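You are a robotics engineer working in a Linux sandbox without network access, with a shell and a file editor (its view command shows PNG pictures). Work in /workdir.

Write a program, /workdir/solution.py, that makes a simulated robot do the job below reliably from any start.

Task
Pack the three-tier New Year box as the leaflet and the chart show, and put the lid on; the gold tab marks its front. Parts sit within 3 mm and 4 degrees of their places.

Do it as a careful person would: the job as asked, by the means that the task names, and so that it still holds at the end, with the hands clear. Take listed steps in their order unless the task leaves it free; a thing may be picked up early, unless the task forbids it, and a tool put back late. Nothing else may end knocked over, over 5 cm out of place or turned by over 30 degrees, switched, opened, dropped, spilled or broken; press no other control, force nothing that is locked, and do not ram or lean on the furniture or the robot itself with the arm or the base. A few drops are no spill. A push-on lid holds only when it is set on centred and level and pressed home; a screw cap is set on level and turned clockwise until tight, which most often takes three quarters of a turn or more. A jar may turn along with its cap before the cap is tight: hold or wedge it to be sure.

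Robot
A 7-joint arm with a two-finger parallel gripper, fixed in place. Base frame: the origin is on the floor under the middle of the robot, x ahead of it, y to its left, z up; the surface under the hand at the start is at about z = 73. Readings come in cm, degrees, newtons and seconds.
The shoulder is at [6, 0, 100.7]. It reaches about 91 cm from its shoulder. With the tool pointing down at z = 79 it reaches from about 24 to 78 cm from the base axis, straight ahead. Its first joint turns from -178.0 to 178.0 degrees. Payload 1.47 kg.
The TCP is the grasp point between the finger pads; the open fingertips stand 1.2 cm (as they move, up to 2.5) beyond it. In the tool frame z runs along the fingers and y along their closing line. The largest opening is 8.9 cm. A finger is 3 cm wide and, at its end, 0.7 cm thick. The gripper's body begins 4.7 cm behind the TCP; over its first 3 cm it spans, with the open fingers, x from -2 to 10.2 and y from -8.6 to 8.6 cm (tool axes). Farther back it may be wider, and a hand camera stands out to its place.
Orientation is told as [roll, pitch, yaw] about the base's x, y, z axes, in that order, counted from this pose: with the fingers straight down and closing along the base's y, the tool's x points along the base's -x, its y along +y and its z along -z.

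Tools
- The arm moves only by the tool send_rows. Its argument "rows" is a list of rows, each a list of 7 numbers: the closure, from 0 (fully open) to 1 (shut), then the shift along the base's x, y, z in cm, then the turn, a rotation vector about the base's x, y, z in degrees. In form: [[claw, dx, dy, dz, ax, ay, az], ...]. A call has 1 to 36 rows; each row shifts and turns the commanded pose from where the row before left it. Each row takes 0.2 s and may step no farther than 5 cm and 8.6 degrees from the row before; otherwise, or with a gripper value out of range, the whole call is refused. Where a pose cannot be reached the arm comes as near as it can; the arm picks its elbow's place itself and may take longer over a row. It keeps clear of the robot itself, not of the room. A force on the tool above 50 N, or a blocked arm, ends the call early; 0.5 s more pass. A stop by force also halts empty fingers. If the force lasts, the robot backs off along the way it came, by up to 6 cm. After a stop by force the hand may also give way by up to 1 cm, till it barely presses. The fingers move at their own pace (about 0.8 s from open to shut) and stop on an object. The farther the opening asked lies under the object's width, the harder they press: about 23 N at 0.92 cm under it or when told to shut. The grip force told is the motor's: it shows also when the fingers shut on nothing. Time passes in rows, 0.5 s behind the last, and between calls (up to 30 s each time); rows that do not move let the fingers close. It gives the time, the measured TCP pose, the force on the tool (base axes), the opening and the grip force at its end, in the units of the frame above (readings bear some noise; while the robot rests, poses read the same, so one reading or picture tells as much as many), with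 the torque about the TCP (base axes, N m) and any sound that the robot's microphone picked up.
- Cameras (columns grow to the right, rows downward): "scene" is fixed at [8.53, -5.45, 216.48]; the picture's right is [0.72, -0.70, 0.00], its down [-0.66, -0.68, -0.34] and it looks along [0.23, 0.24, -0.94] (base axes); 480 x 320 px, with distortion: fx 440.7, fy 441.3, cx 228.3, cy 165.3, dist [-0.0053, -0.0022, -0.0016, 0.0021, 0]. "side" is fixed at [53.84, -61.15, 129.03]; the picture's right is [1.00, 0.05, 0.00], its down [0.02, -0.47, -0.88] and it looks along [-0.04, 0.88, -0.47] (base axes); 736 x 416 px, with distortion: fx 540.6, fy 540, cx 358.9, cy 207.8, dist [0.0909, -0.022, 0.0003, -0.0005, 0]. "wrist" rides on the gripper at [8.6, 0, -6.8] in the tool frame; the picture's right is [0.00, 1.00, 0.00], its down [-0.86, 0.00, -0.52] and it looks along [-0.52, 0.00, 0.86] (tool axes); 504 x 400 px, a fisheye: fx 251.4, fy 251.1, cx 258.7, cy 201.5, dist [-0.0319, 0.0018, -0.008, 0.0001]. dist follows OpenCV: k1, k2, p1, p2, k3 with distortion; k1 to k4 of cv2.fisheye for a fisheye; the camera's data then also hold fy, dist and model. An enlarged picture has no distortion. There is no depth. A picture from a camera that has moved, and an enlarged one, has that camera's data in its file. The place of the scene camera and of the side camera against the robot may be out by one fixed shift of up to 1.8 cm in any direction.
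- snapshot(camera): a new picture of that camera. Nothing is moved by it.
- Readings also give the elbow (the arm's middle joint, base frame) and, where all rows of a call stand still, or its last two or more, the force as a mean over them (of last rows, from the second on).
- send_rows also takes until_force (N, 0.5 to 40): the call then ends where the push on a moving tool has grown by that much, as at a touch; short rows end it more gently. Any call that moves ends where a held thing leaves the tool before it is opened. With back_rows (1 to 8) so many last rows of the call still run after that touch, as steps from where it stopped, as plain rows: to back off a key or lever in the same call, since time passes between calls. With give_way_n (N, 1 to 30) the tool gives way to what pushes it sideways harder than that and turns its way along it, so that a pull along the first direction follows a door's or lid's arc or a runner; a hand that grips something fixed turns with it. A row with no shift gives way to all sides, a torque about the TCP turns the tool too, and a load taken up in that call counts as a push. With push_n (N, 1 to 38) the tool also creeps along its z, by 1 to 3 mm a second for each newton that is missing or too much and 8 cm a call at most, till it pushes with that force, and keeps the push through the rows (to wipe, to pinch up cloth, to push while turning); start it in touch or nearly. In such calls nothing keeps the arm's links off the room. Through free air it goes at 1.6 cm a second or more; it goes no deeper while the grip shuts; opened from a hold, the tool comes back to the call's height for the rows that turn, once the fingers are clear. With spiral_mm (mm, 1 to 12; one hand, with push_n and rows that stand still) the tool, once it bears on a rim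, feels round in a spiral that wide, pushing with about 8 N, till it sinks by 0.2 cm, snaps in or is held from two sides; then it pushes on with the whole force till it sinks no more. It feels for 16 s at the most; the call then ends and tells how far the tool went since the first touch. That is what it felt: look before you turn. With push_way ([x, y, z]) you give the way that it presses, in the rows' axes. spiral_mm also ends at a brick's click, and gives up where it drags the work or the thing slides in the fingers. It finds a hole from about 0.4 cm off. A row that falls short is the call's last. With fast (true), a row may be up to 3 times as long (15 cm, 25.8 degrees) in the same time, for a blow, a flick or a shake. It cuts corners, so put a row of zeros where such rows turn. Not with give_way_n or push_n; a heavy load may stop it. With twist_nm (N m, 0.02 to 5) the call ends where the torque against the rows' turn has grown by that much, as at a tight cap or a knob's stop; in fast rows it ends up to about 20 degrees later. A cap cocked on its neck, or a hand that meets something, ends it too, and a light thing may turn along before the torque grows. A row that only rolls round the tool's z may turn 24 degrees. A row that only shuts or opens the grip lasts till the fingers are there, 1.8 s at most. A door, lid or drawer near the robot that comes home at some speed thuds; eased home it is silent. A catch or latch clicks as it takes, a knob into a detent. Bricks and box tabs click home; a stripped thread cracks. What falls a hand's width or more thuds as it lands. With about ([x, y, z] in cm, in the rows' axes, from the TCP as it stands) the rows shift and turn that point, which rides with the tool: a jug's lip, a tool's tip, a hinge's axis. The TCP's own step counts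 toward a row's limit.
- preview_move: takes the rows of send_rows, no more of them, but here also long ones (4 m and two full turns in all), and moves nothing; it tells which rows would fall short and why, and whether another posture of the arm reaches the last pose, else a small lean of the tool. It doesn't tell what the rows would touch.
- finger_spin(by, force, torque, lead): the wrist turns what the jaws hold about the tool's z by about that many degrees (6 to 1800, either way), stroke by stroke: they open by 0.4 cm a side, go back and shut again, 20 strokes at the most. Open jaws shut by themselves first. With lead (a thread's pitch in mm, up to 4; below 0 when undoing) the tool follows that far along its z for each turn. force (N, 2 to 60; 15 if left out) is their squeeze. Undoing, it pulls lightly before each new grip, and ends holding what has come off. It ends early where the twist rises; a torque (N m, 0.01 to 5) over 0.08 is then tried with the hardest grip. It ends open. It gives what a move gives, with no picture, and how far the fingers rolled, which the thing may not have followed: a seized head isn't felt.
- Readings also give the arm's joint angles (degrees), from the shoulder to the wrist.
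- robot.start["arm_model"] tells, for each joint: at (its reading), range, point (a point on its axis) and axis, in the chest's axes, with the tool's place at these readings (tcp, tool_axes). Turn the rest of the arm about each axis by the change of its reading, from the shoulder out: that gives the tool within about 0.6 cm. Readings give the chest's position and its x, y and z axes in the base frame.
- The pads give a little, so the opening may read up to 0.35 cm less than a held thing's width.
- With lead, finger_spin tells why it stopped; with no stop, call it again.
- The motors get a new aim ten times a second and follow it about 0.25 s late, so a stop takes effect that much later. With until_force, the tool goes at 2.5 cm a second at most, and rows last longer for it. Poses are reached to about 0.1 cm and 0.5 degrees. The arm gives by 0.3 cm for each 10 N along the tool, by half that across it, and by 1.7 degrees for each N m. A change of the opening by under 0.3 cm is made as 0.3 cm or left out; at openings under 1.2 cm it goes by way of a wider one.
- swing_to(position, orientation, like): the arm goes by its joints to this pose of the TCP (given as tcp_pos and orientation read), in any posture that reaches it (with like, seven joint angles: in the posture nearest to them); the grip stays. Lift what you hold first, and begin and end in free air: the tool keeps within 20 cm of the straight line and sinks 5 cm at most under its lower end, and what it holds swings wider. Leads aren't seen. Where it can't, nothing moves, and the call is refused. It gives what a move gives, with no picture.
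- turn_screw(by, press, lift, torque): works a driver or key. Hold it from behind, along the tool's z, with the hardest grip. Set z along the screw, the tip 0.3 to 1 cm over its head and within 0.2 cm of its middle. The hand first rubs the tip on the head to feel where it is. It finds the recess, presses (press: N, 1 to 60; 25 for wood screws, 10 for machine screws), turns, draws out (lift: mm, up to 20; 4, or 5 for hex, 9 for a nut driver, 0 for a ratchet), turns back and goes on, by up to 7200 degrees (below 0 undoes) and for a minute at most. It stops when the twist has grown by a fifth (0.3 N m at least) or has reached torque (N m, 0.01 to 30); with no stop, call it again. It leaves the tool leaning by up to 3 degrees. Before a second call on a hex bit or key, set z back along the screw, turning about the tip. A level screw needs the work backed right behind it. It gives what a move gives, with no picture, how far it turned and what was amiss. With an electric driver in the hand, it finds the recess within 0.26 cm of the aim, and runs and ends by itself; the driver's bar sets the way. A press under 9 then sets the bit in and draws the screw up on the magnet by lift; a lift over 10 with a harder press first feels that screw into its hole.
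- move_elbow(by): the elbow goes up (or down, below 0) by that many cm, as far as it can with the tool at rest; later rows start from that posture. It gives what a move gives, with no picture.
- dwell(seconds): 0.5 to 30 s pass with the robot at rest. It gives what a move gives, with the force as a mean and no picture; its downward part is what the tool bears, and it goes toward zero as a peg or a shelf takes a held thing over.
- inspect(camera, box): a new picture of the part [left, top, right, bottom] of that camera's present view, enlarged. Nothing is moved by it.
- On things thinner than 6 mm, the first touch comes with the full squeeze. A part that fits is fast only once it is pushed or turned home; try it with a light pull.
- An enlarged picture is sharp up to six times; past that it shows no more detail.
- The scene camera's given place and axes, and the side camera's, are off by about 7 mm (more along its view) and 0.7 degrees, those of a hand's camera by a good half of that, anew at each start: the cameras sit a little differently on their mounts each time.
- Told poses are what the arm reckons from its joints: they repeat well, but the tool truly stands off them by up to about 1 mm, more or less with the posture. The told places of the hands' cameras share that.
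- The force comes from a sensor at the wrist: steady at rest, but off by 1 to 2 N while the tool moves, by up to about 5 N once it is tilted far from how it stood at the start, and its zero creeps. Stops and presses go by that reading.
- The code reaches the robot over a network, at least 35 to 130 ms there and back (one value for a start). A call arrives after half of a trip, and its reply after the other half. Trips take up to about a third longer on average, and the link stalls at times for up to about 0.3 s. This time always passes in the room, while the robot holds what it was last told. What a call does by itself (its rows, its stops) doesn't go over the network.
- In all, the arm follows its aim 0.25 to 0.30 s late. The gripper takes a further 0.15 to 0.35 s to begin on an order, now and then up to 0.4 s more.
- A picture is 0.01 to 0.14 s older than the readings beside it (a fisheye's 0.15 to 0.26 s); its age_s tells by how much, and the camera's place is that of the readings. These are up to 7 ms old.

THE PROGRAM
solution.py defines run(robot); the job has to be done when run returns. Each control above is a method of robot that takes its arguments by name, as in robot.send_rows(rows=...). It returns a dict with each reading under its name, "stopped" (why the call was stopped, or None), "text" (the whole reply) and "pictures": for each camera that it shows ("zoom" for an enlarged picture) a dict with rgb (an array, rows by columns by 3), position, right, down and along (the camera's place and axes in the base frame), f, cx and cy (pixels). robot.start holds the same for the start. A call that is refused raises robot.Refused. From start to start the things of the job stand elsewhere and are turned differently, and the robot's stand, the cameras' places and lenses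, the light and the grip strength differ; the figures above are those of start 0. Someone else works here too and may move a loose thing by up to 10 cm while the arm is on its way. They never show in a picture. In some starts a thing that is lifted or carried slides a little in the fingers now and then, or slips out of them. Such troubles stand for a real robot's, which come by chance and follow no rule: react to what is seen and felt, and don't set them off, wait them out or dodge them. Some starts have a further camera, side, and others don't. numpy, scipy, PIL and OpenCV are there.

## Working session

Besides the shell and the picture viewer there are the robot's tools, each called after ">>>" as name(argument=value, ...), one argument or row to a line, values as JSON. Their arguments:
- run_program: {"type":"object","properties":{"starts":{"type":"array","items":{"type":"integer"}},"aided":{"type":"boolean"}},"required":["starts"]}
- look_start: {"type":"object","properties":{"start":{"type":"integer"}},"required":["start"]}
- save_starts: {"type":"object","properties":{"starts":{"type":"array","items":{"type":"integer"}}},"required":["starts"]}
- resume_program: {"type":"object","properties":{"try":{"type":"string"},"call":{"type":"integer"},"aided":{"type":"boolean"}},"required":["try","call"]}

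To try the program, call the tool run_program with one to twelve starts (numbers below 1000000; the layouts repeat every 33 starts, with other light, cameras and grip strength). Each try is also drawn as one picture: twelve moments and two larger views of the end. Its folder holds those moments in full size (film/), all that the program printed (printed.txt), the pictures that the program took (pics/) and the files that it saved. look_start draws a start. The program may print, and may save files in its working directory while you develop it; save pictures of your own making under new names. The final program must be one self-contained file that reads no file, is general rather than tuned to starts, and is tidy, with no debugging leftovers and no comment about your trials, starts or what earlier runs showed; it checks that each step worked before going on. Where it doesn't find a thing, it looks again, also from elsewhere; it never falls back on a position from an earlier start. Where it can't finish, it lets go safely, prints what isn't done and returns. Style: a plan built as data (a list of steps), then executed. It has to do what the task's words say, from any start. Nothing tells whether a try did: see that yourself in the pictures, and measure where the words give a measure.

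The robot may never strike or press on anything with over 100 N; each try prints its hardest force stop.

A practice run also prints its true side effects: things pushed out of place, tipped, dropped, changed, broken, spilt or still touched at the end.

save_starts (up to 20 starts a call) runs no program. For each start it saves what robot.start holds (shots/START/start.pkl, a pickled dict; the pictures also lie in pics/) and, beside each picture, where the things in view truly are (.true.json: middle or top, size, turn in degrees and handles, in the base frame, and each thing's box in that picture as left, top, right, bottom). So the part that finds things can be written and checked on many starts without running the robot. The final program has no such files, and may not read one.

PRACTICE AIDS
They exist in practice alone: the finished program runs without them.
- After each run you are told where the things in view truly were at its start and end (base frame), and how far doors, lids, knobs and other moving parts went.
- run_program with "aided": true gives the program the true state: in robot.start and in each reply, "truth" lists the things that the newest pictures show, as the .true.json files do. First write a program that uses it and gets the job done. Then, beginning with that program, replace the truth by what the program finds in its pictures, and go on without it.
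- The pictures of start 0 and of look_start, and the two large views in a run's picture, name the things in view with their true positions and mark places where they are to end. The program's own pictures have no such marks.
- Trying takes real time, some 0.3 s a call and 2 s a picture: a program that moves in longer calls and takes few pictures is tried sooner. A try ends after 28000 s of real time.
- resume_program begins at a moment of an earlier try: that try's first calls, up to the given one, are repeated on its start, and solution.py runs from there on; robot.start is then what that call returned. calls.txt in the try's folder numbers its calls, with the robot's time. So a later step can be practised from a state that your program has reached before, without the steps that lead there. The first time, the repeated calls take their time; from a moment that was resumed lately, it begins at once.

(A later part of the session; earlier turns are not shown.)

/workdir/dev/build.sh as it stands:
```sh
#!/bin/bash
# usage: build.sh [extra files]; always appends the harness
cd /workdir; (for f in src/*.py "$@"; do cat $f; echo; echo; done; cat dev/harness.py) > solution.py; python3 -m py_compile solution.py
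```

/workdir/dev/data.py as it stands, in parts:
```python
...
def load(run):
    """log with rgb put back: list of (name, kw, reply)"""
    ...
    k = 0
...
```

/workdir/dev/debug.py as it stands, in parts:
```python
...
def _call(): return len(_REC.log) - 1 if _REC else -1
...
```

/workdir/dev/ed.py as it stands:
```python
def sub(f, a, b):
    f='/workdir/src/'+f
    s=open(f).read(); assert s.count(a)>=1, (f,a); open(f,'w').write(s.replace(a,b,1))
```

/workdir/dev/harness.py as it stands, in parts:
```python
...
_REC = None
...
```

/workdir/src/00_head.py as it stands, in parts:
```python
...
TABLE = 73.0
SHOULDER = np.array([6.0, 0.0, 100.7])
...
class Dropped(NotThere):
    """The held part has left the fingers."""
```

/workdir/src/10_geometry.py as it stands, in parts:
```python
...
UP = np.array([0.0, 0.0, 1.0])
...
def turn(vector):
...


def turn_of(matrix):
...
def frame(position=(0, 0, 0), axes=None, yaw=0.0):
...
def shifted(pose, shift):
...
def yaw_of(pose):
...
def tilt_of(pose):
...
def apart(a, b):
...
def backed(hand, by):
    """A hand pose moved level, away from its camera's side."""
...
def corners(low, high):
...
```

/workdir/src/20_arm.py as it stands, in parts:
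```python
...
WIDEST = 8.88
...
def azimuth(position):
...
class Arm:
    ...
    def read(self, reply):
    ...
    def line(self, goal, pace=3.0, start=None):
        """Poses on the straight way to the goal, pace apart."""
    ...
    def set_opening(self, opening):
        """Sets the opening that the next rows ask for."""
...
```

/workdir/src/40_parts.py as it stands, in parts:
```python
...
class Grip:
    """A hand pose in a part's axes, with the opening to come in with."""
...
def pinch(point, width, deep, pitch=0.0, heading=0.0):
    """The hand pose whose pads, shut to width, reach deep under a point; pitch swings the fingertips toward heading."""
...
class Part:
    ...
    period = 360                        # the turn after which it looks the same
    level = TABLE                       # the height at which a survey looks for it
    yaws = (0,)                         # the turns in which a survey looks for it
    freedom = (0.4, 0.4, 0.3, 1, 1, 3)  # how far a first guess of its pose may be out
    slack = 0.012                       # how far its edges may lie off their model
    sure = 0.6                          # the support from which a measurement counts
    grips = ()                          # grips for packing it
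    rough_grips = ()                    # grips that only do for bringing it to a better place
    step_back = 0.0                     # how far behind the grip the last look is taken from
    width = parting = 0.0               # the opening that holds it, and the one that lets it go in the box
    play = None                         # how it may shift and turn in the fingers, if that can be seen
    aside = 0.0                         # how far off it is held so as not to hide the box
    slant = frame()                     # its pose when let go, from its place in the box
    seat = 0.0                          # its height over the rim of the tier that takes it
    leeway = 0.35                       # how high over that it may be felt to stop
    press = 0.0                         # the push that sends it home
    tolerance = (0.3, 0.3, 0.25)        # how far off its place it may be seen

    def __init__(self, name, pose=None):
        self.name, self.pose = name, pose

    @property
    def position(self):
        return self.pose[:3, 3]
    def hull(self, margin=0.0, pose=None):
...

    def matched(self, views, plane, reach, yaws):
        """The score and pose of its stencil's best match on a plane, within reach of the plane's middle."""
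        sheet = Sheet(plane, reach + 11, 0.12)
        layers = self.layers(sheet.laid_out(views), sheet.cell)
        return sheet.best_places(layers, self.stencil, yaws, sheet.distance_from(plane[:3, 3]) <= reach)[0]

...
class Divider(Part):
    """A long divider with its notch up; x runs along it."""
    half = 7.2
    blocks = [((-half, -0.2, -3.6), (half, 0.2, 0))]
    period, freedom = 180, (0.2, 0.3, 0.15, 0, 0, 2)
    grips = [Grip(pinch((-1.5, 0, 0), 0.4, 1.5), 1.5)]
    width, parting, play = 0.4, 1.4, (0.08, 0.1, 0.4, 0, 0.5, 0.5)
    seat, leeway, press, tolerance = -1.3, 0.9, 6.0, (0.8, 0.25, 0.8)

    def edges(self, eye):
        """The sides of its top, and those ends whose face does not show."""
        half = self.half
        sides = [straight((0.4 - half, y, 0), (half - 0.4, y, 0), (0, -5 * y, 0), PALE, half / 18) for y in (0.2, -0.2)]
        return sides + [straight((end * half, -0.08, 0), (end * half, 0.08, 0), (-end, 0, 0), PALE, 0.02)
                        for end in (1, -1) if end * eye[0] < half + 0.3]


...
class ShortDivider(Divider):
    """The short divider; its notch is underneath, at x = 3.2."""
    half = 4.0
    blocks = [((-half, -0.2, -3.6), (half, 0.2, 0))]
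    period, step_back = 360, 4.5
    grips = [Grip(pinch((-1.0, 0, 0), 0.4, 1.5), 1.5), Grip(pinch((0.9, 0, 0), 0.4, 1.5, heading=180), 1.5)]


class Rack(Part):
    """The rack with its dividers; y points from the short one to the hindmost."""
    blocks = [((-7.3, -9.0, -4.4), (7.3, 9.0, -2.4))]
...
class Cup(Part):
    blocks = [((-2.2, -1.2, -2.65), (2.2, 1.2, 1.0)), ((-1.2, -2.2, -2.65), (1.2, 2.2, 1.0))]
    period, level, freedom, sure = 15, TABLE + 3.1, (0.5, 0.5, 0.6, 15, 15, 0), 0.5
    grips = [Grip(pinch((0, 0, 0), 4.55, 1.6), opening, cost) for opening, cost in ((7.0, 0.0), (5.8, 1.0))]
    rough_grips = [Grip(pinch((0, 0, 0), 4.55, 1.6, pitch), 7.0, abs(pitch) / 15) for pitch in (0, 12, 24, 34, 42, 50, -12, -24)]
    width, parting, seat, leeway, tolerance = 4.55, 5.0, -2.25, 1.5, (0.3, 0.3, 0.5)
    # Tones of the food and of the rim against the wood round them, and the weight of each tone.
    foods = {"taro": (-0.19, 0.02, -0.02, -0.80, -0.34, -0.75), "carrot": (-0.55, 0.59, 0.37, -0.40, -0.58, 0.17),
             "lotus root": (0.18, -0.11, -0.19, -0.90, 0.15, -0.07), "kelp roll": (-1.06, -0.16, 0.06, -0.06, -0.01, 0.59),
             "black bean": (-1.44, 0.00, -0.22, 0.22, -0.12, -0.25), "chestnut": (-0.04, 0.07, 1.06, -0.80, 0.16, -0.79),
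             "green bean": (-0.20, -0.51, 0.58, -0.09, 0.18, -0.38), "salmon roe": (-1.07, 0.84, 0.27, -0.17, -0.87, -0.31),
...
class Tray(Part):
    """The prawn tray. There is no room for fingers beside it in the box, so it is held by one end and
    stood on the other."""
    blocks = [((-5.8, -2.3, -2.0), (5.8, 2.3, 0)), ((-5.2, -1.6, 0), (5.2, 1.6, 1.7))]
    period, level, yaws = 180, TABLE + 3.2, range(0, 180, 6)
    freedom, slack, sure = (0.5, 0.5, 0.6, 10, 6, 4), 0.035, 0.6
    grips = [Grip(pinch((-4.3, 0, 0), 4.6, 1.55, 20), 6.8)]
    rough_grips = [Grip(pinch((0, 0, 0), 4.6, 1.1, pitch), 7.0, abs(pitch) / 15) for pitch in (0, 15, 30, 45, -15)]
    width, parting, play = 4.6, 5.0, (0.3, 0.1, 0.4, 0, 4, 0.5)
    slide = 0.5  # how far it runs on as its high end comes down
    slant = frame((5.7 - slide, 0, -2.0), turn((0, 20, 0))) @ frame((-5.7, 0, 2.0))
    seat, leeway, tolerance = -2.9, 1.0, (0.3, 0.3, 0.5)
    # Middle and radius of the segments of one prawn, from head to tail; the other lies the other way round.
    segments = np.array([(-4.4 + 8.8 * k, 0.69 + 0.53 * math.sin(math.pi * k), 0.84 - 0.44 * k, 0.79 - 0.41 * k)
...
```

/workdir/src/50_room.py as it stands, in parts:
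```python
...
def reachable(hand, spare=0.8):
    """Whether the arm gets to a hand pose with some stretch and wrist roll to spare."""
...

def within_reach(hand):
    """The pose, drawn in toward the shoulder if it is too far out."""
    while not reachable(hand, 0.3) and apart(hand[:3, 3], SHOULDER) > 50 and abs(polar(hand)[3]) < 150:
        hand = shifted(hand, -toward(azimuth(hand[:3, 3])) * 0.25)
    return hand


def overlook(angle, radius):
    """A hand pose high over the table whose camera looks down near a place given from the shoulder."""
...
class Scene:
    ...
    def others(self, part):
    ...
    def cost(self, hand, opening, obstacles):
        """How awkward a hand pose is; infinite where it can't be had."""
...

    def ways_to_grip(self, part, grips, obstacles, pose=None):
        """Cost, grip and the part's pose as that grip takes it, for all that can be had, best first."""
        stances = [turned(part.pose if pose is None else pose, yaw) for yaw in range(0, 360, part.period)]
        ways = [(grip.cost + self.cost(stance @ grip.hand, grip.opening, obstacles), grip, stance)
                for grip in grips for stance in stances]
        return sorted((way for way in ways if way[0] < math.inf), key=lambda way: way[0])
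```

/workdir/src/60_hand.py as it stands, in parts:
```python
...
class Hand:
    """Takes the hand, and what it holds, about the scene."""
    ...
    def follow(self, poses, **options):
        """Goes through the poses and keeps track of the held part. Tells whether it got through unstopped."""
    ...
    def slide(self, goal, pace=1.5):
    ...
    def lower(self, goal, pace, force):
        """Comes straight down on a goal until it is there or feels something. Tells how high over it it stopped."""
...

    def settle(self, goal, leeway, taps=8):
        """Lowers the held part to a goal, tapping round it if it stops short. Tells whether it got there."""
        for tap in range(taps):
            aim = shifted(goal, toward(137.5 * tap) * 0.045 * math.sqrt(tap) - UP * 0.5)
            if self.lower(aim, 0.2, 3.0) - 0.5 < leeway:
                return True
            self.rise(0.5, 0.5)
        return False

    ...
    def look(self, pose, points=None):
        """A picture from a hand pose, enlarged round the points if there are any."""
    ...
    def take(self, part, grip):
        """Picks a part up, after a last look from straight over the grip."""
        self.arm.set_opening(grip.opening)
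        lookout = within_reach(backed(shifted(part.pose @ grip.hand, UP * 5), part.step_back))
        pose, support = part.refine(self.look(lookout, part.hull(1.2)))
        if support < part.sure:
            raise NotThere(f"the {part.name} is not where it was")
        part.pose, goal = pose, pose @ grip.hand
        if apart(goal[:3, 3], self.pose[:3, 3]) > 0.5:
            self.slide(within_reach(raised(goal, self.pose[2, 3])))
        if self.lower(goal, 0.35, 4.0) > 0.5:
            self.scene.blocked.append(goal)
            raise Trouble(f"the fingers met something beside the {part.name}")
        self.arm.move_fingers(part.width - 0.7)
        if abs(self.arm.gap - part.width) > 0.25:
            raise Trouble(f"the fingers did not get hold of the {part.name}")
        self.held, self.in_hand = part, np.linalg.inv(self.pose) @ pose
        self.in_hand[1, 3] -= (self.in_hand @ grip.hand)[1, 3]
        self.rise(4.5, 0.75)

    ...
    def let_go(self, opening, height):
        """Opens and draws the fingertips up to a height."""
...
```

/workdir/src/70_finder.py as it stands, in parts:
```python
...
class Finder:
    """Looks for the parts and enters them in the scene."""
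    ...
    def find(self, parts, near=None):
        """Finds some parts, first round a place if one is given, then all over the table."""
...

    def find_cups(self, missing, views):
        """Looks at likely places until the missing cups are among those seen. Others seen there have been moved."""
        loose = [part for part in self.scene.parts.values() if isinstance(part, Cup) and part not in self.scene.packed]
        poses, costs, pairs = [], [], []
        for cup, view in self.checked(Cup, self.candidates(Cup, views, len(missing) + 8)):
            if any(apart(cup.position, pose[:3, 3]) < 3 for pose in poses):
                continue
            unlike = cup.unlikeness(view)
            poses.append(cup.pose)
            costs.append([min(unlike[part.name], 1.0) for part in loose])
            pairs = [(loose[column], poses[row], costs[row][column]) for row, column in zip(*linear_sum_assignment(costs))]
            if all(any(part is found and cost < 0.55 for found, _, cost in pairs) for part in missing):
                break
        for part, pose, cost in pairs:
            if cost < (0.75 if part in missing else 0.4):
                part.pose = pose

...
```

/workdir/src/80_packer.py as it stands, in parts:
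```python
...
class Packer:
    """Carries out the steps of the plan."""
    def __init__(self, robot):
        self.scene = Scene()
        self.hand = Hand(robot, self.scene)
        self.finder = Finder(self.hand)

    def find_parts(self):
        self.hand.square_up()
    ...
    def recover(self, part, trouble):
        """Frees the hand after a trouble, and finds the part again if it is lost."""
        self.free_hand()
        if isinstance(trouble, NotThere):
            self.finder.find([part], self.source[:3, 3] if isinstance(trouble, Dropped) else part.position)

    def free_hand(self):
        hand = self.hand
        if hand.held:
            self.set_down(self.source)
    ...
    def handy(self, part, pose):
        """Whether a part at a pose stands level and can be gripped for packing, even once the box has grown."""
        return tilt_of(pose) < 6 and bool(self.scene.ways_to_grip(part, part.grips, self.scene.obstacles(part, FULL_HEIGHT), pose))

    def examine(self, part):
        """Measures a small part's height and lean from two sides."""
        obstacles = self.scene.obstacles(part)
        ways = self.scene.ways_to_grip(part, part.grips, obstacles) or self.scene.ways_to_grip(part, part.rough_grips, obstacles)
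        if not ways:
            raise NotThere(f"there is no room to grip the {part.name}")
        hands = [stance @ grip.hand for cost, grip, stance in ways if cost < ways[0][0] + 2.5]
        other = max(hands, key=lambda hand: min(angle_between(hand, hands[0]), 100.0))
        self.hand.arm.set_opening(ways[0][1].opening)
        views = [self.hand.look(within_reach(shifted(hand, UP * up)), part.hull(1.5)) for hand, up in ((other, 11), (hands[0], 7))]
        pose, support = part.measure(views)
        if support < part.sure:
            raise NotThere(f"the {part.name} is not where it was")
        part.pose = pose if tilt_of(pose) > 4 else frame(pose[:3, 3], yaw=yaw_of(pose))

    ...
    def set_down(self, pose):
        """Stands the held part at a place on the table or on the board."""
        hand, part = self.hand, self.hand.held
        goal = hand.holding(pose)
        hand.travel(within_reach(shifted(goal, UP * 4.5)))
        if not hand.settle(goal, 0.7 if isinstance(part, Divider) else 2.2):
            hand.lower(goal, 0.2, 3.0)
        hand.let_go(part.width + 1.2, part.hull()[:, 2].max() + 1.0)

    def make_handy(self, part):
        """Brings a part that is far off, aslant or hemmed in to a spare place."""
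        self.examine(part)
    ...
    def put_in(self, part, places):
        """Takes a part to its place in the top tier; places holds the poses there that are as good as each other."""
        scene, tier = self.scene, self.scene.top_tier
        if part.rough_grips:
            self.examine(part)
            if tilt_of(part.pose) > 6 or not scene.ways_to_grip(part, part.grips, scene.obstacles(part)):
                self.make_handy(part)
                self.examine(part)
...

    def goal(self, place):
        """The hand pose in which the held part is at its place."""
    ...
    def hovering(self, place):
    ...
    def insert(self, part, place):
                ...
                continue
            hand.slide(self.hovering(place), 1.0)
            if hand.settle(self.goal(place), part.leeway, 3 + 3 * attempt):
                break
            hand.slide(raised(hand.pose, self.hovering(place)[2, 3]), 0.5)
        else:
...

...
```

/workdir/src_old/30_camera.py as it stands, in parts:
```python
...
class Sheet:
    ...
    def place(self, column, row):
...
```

View /workdir/view/m.png

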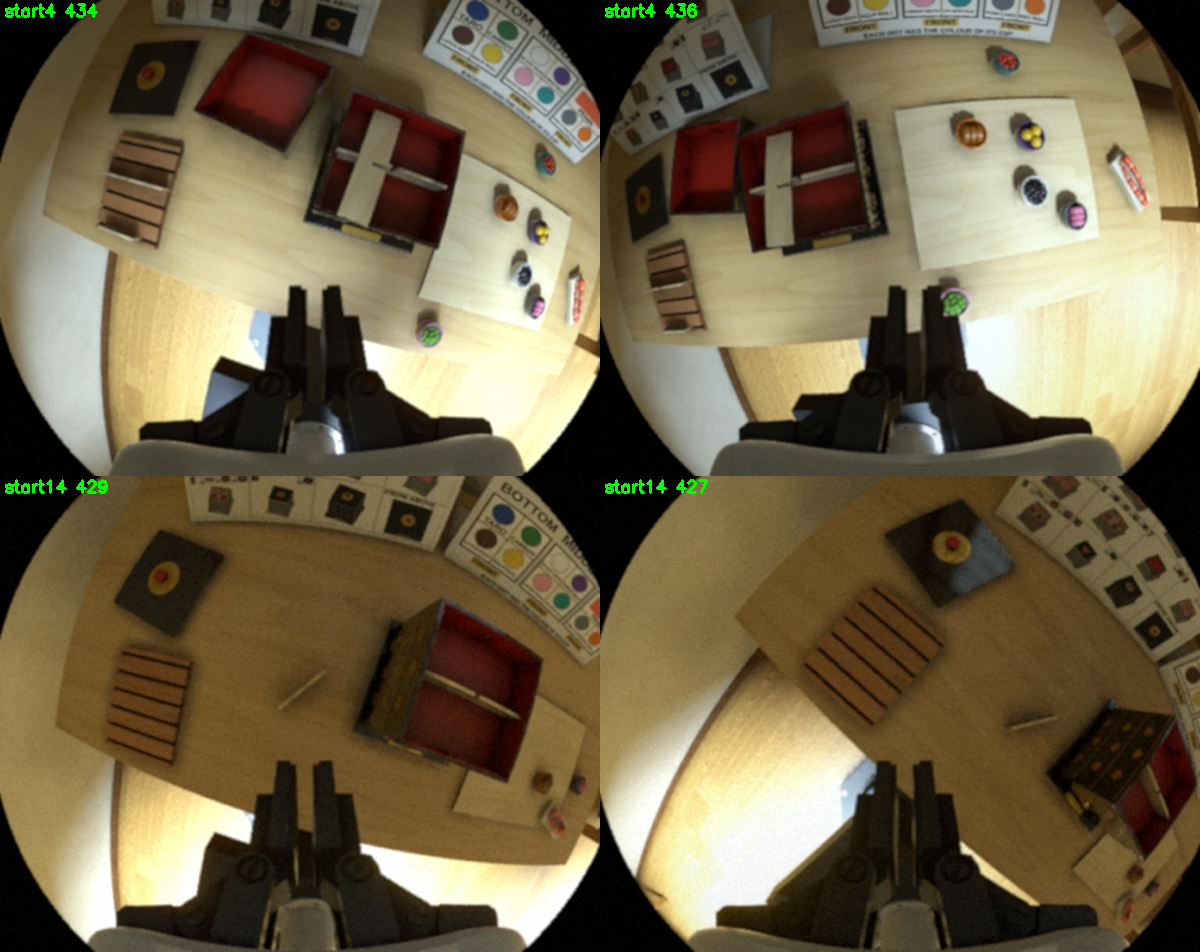

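```bash
cd /workdir/dev && python3 - <<'E'
from ed import sub
# lead-in
sub('40_parts.py','''    def matched(self, views, plane, reach, yaws):
        """The score''','''    def way_in(self, attempt):
        """Poses that lead it past the rim of the tier, and last the one to lower it to; all from its place."""
        return [frame()]

    def matched(self, views, plane, reach, yaws):
        """The score''')
sub('40_parts.py','''    seat, leeway, press, tolerance = -1.3, 0.9, 6.0, (0.8, 0.25, 0.8)
''','''    seat, leeway, pace, press, tolerance = -1.3, 0.9, 0.12, 6.0, (0.8, 0.25, 0.8)

    def way_in(self, attempt):
        """It fits so closely that it goes in far end first, and comes level once that end is at the wall."""
        corner, on = np.array([self.half, 0, -3.6]), 0.04 + 0.08 * attempt
        steps = [(-0.35, 6.1, 7), (-0.35, 4.15, 7), (on - 0.05, 4.15, 7), (on, 4.15, 0), (on - 0.04, 0, 0)]
        return [frame(corner + (x, 0, up), turn((0, pitch, 0))) @ frame(-corner) for x, up, pitch in steps]
''')
sub('40_parts.py','''Grip(pinch((0.9, 0, 0), 0.4, 1.5, heading=180), 1.5)]
''','''Grip(pinch((0.9, 0, 0), 0.4, 1.5, heading=180), 1.5)]

    def way_in(self, attempt):
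        return [frame((x, 0, up)) for x, up in ((0.35, 6.1), (0.35, 4.15), (0, 4.15), (0, 0))]
''')
sub('40_parts.py','''    press = 0.0                         # the push''','''    pace = 0.2                          # how far it is lowered in a row
    press = 0.0                         # the push''')
sub('40_parts.py','''period, level, freedom, sure = 15, TABLE + 3.1, (0.5, 0.5, 0.6, 15, 15, 0), 0.5''','''period, level, freedom, sure, step_back = 15, TABLE + 3.1, (0.5, 0.5, 0.6, 15, 15, 0), 0.5, 4.5''')
sub('40_parts.py','''    step_back = 0.0                     # how far behind the grip the last look is taken from''','''    step_back = 0.0                     # how far behind the grip it is best looked at from
    aslant = 10.0                       # the tilt from which it does not stand level''')
sub('40_parts.py','''freedom, slack, sure = (0.5, 0.5, 0.6, 10, 6, 4), 0.035, 0.6''','''freedom, slack, aslant = (0.5, 0.5, 0.6, 10, 6, 4), 0.035, 5.0''')
sub('50_room.py','''    def ways_to_grip(''','''    def lookout(self, part, hand, opening, up):
        """A pose over a grip to look at the part from; farther back, where there is room for that."""
        above, obstacles = within_reach(shifted(hand, UP * up)), self.obstacles(part)
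        poses = [within_reach(backed(above, part.step_back * share), 0.9) for share in (0.5, 1.0)]
        return poses[1] if part.step_back and all(self.cost(pose, opening, obstacles) < math.inf for pose in poses) else above

    def ways_to_grip(''')
sub('50_room.py','''def within_reach(hand):''','''def within_reach(hand, spare=0.3):''')
sub('50_room.py','''not reachable(hand, 0.3) and''','''not reachable(hand, spare) and''')
sub('60_hand.py','''        lookout = within_reach(backed(shifted(part.pose @ grip.hand, UP * 5), part.step_back))
''','''        lookout = self.scene.lookout(part, part.pose @ grip.hand, grip.opening, 5)
''')
sub('60_hand.py','''    def settle(self, goal, leeway, taps=8):''','''    def feel_along(self, goals, pace=0.15):
        """Goes gently from goal to goal. Tells whether it felt nothing on the way."""
        poses = [pose for start, goal in zip([self.pose] + goals, goals) for pose in self.arm.line(goal, pace, start)]
        return not goals or self.follow(poses, until_force=3.0)

    def settle(self, goal, leeway, taps=8):''')
sub('60_hand.py','''if self.lower(aim, 0.2, 3.0) - 0.5 < leeway:''','''if self.lower(aim, self.held.pace, 3.0) - 0.5 < leeway:''')
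sub('80_packer.py','''        self.finder = Finder(self.hand)
''','''        self.finder = Finder(self.hand)
        self.source = None
''')
sub('80_packer.py','''        if isinstance(trouble, NotThere):
            self.finder.find([part], self.source[:3, 3] if isinstance(trouble, Dropped) else part.position)
''','''        if isinstance(trouble, NotThere):
            old = part.position
            self.finder.find([part], old)
            if apart(part.position, old) < 1.0:
                part.sure *= 0.75
''')
sub('80_packer.py','''return tilt_of(pose) < 6 and bool''','''return tilt_of(pose) < part.aslant and bool''')
sub('80_packer.py','''        self.hand.arm.set_opening(ways[0][1].opening)
        views = [self.hand.look(within_reach(shifted(hand, UP * up)), part.hull(1.5)) for hand, up in ((other, 11), (hands[0], 7))]
''','''        opening = ways[0][1].opening
        self.hand.arm.set_opening(opening)
        views = [self.hand.look(self.scene.lookout(part, hand, opening, up), part.hull(1.5)) for hand, up in ((other, 11), (hands[0], 7))]
''')
sub('80_packer.py','''pose if tilt_of(pose) > 4 else''','''pose if tilt_of(pose) > part.aslant else''')
sub('80_packer.py','''if tilt_of(part.pose) > 6 or not''','''if tilt_of(part.pose) > part.aslant or not''')
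sub('80_packer.py','''        hand.let_go(part.width + 1.2, part.hull()[:, 2].max() + 1.0)
''','''        hand.let_go(part.width + 1.2, part.hull()[:, 2].max() + 1.0)
        if isinstance(part, Divider):
            part.pose = pose
''')
sub('80_packer.py','''            hand.slide(self.hovering(place), 1.0)
            if hand.settle(self.goal(place), part.leeway, 3 + 3 * attempt):
                break
''','''            *way, goal = [self.goal(place @ pose) for pose in part.way_in(attempt)]
            hand.slide(way[0] if way else self.hovering(place), 1.0)
            if hand.feel_along(way[1:]) and hand.settle(goal, part.leeway, 6):
                break
''')
E
python3 - <<'E'
import sys; sys.path.insert(0,'/workdir/dev')
from data import *
L=load('/workdir/runs/016_start14')
for k in (407,429): 
    for t in L[k][2]['truth']:
        if 'divider' in t['name']: print(t)
E
```

```text
{'name': 'long divider', 'centre': [52.1, -4.4, 76.9], 'size': [14.4, 0.4, 3.6], 'yaw': 88.0, 'tilt': 0, 'foot_top_z': [75.1, 78.7]}
{'name': 'long divider', 'centre': [52.0, -4.4, 82.1], 'size': [14.4, 0.4, 3.6], 'yaw': 88.0, 'tilt': 0, 'foot_top_z': [80.3, 83.9]}
{'name': 'long divider', 'centre': [52.0, -4.4, 87.3], 'size': [14.4, 0.4, 3.6], 'yaw': 88.0, 'tilt': 0, 'foot_top_z': [85.5, 89.1]}
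{'name': 'long divider', 'centre': [52.1, -4.4, 76.9], 'size': [14.4, 0.4, 3.6], 'yaw': 178.0, 'tilt': 180, 'foot_top_z': [75.1, 78.7]}
{'name': 'long divider', 'centre': [52.1, -4.4, 82.1], 'size': [14.4, 0.4, 3.6], 'yaw': 178.0, 'tilt': 180, 'foot_top_z': [80.3, 83.9]}
{'name': 'short divider', 'centre': [46.5, 13.6, 74.8], 'size': [8.0, 0.4, 3.6], 'yaw': -33.0, 'tilt': 180, 'foot_top_z': [73.0, 76.6]}
{'name': 'long divider', 'centre': [52.1, -4.4, 76.9], 'size': [14.4, 0.4, 3.6], 'yaw': 88.0, 'tilt': 0, 'foot_top_z': [75.1, 78.7]}
{'name': 'long divider', 'centre': [52.0, -4.4, 82.1], 'size': [14.4, 0.4, 3.6], 'yaw': 88.0, 'tilt': 0, 'foot_top_z': [80.3, 83.9]}
{'name': 'long divider', 'centre': [52.0, -4.4, 87.3], 'size': [14.4, 0.4, 3.6], 'yaw': 88.0, 'tilt': 0, 'foot_top_z': [85.5, 89.1]}
{'name': 'long divider', 'centre': [52.1, -4.4, 76.9], 'size': [14.4, 0.4, 3.6], 'yaw': 178.0, 'tilt': 180, 'foot_top_z': [75.1, 78.7]}
{'name': 'long divider', 'centre': [52.1, -4.4, 82.1], 'size': [14.4, 0.4, 3.6], 'yaw': 178.0, 'tilt': 180, 'foot_top_z': [80.3, 83.9]}
{'name': 'short divider', 'centre': [46.5, 13.6, 74.8], 'size': [8.0, 0.4, 3.6], 'yaw': -33.0, 'tilt': 180, 'foot_top_z': [73.0, 76.6]}
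```

```bash
cd /workdir/dev && python3 - <<'E'
from ed import sub
sub('70_finder.py','''    def find_cups(self''','''    def views_round(self, position):
        """Pictures of a place and of what is near it, from three sides."""
        angle, radius = azimuth(position), apart(position, SHOULDER)
        points = corners((*(position[:2] - 10), TABLE), (*(position[:2] + 10), TABLE + 8))
        swing = math.degrees(12 / radius)
        return [self.hand.look(overlook(angle + side * swing, radius + out), points) for side, out in ((-1, 3), (0, -14), (1, 3))]

    def find_cups(self''')
E
cat > /workdir/dev/inject.py <<'E'
# ---- fault injection (practice only)
import random as _random
_RATE = {"Cup": 0.0, "Divider": 0.0, "Tier": 0.0, "Lid": 0.0, "Tray": 0.0}
_rng = None
_seen = {}
def _kind(part): return "Divider" if isinstance(part, Divider) else type(part).__name__
_travel0, _go0 = Hand.travel, Hand.go
_in_travel = [False]
def _travel(self, goal):
    _in_travel[0] = True
    try: return _travel0(self, goal)
    finally: _in_travel[0] = False
def _go(self, poses):
    global _rng
    if _rng is None: _rng = _random.Random(int(1000 * abs(self.robot.start["tcp_pos"][0] + 7 * self.robot.start["tcp_pos"][1])) + int(self.robot.start["pictures"]["wrist"]["rgb"].sum()))
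    part = self.held
    if part and _in_travel[0] and len(poses) > 5 and not _seen.get(part.name):
        _seen[part.name] = 1
        if _rng.random() < _RATE[_kind(part)]:
            cut = _rng.randrange(1, len(poses)); rows = []; last = self.arm.aim
            for k, pose in enumerate(poses[:cut + 5]):
                step = np.r_[pose[:3, 3] - last[:3, 3], turn_of(pose[:3, :3] @ last[:3, :3].T)]
                n = max(1, math.ceil(np.linalg.norm(step[:3]) / 4.9), math.ceil(np.linalg.norm(step[3:]) / 8.5))
                claw = self.arm.claw if k < cut else max(0.0, 1 - (part.width + 1.0) / WIDEST)
                rows += [[claw] + [float(v) for v in step / n]] * n; last = pose
            if len(rows) > 34: self.arm.read(self.robot.send_rows(rows=rows[:-34])); rows = rows[-34:]
            rows += [[claw] + [0.0] * 6] * 2
            self.arm.read(self.robot.send_rows(rows=rows)); self.arm.claw = claw
            part.pose = self.pose @ self.in_hand; self.held = None
            print(f"   [{_call()}] INJECT {part.name} at {cut}/{len(poses)} {(poses[cut] @ self.in_hand)[:3, 3]}")
            _REC.log[-1][2]["injected"] = part.name
            raise Dropped(f"the {part.name} slipped out of the fingers")
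    return _go0(self, poses)
Hand.travel, Hand.go = _travel, _go
E
cat > /workdir/dev/collect.py <<'E'
# ---- drop pictures (practice only)
_recover0 = Packer.recover
class _Skip(Exception): pass
def _recover(self, part, trouble):
    if not isinstance(trouble, Dropped): return _recover0(self, part, trouble)
    at = part.pose.copy(); self.free_hand()
    _REC.log[-1][2]["drop"] = dict(name=part.name, kind=type(part).__name__, pose=at, source=self.source, parts={p.name: (type(p).__name__, p.pose.copy()) for p in self.scene.others(part)}, packed=[p.name for p in self.scene.packed])
    back = (self.source[:3, 3] - at[:3, 3]) * (1, 1, 0); mid = at[:3, 3] + back * min(1, 4 / np.linalg.norm(back))
    self.finder.views_round(mid)
    key = "divider" if isinstance(part, Divider) else "lacquer tier" if isinstance(part, Tier) else part.name.split()[0]
    t = [x for x in _REC.log[-1][2].get("truth") or [] if key in x["name"] and apart(x["centre"], mid) < 16]
    print(f"   [{_call()}] DROP {part.name} hand at {at[:3, 3]} yaw {yaw_of(at):.0f} ->", [(x["centre"], x["yaw"], x["tilt"]) for x in t])
    if isinstance(part, (Tier, Lid)):
        part.pose = frame(mid); self.finder.find([part], mid); return
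    part.pose = None; raise _Skip
Packer.recover = _recover
_pack0 = Packer.pack
def _pack(self, name, *a):
    if self.scene.parts[name].pose is None: return
    try: _pack0(self, name, *a)
    except _Skip: pass
    except Trouble as e:
        print("GAVE UP", name, e); self.free_hand()
        if name.endswith("tier"): raise
_clear0 = Packer.clear_round_box
def _clear(self):
    try: _clear0(self)
    except _Skip: pass
PLAN = [(t, _pack if a is Packer.pack else _clear if a is _clear0 else a, d) for t, a, d in PLAN]
E
cd /workdir && dev/build.sh dev/debug.py dev/collect.py && echo ok
```

```text
ok
```

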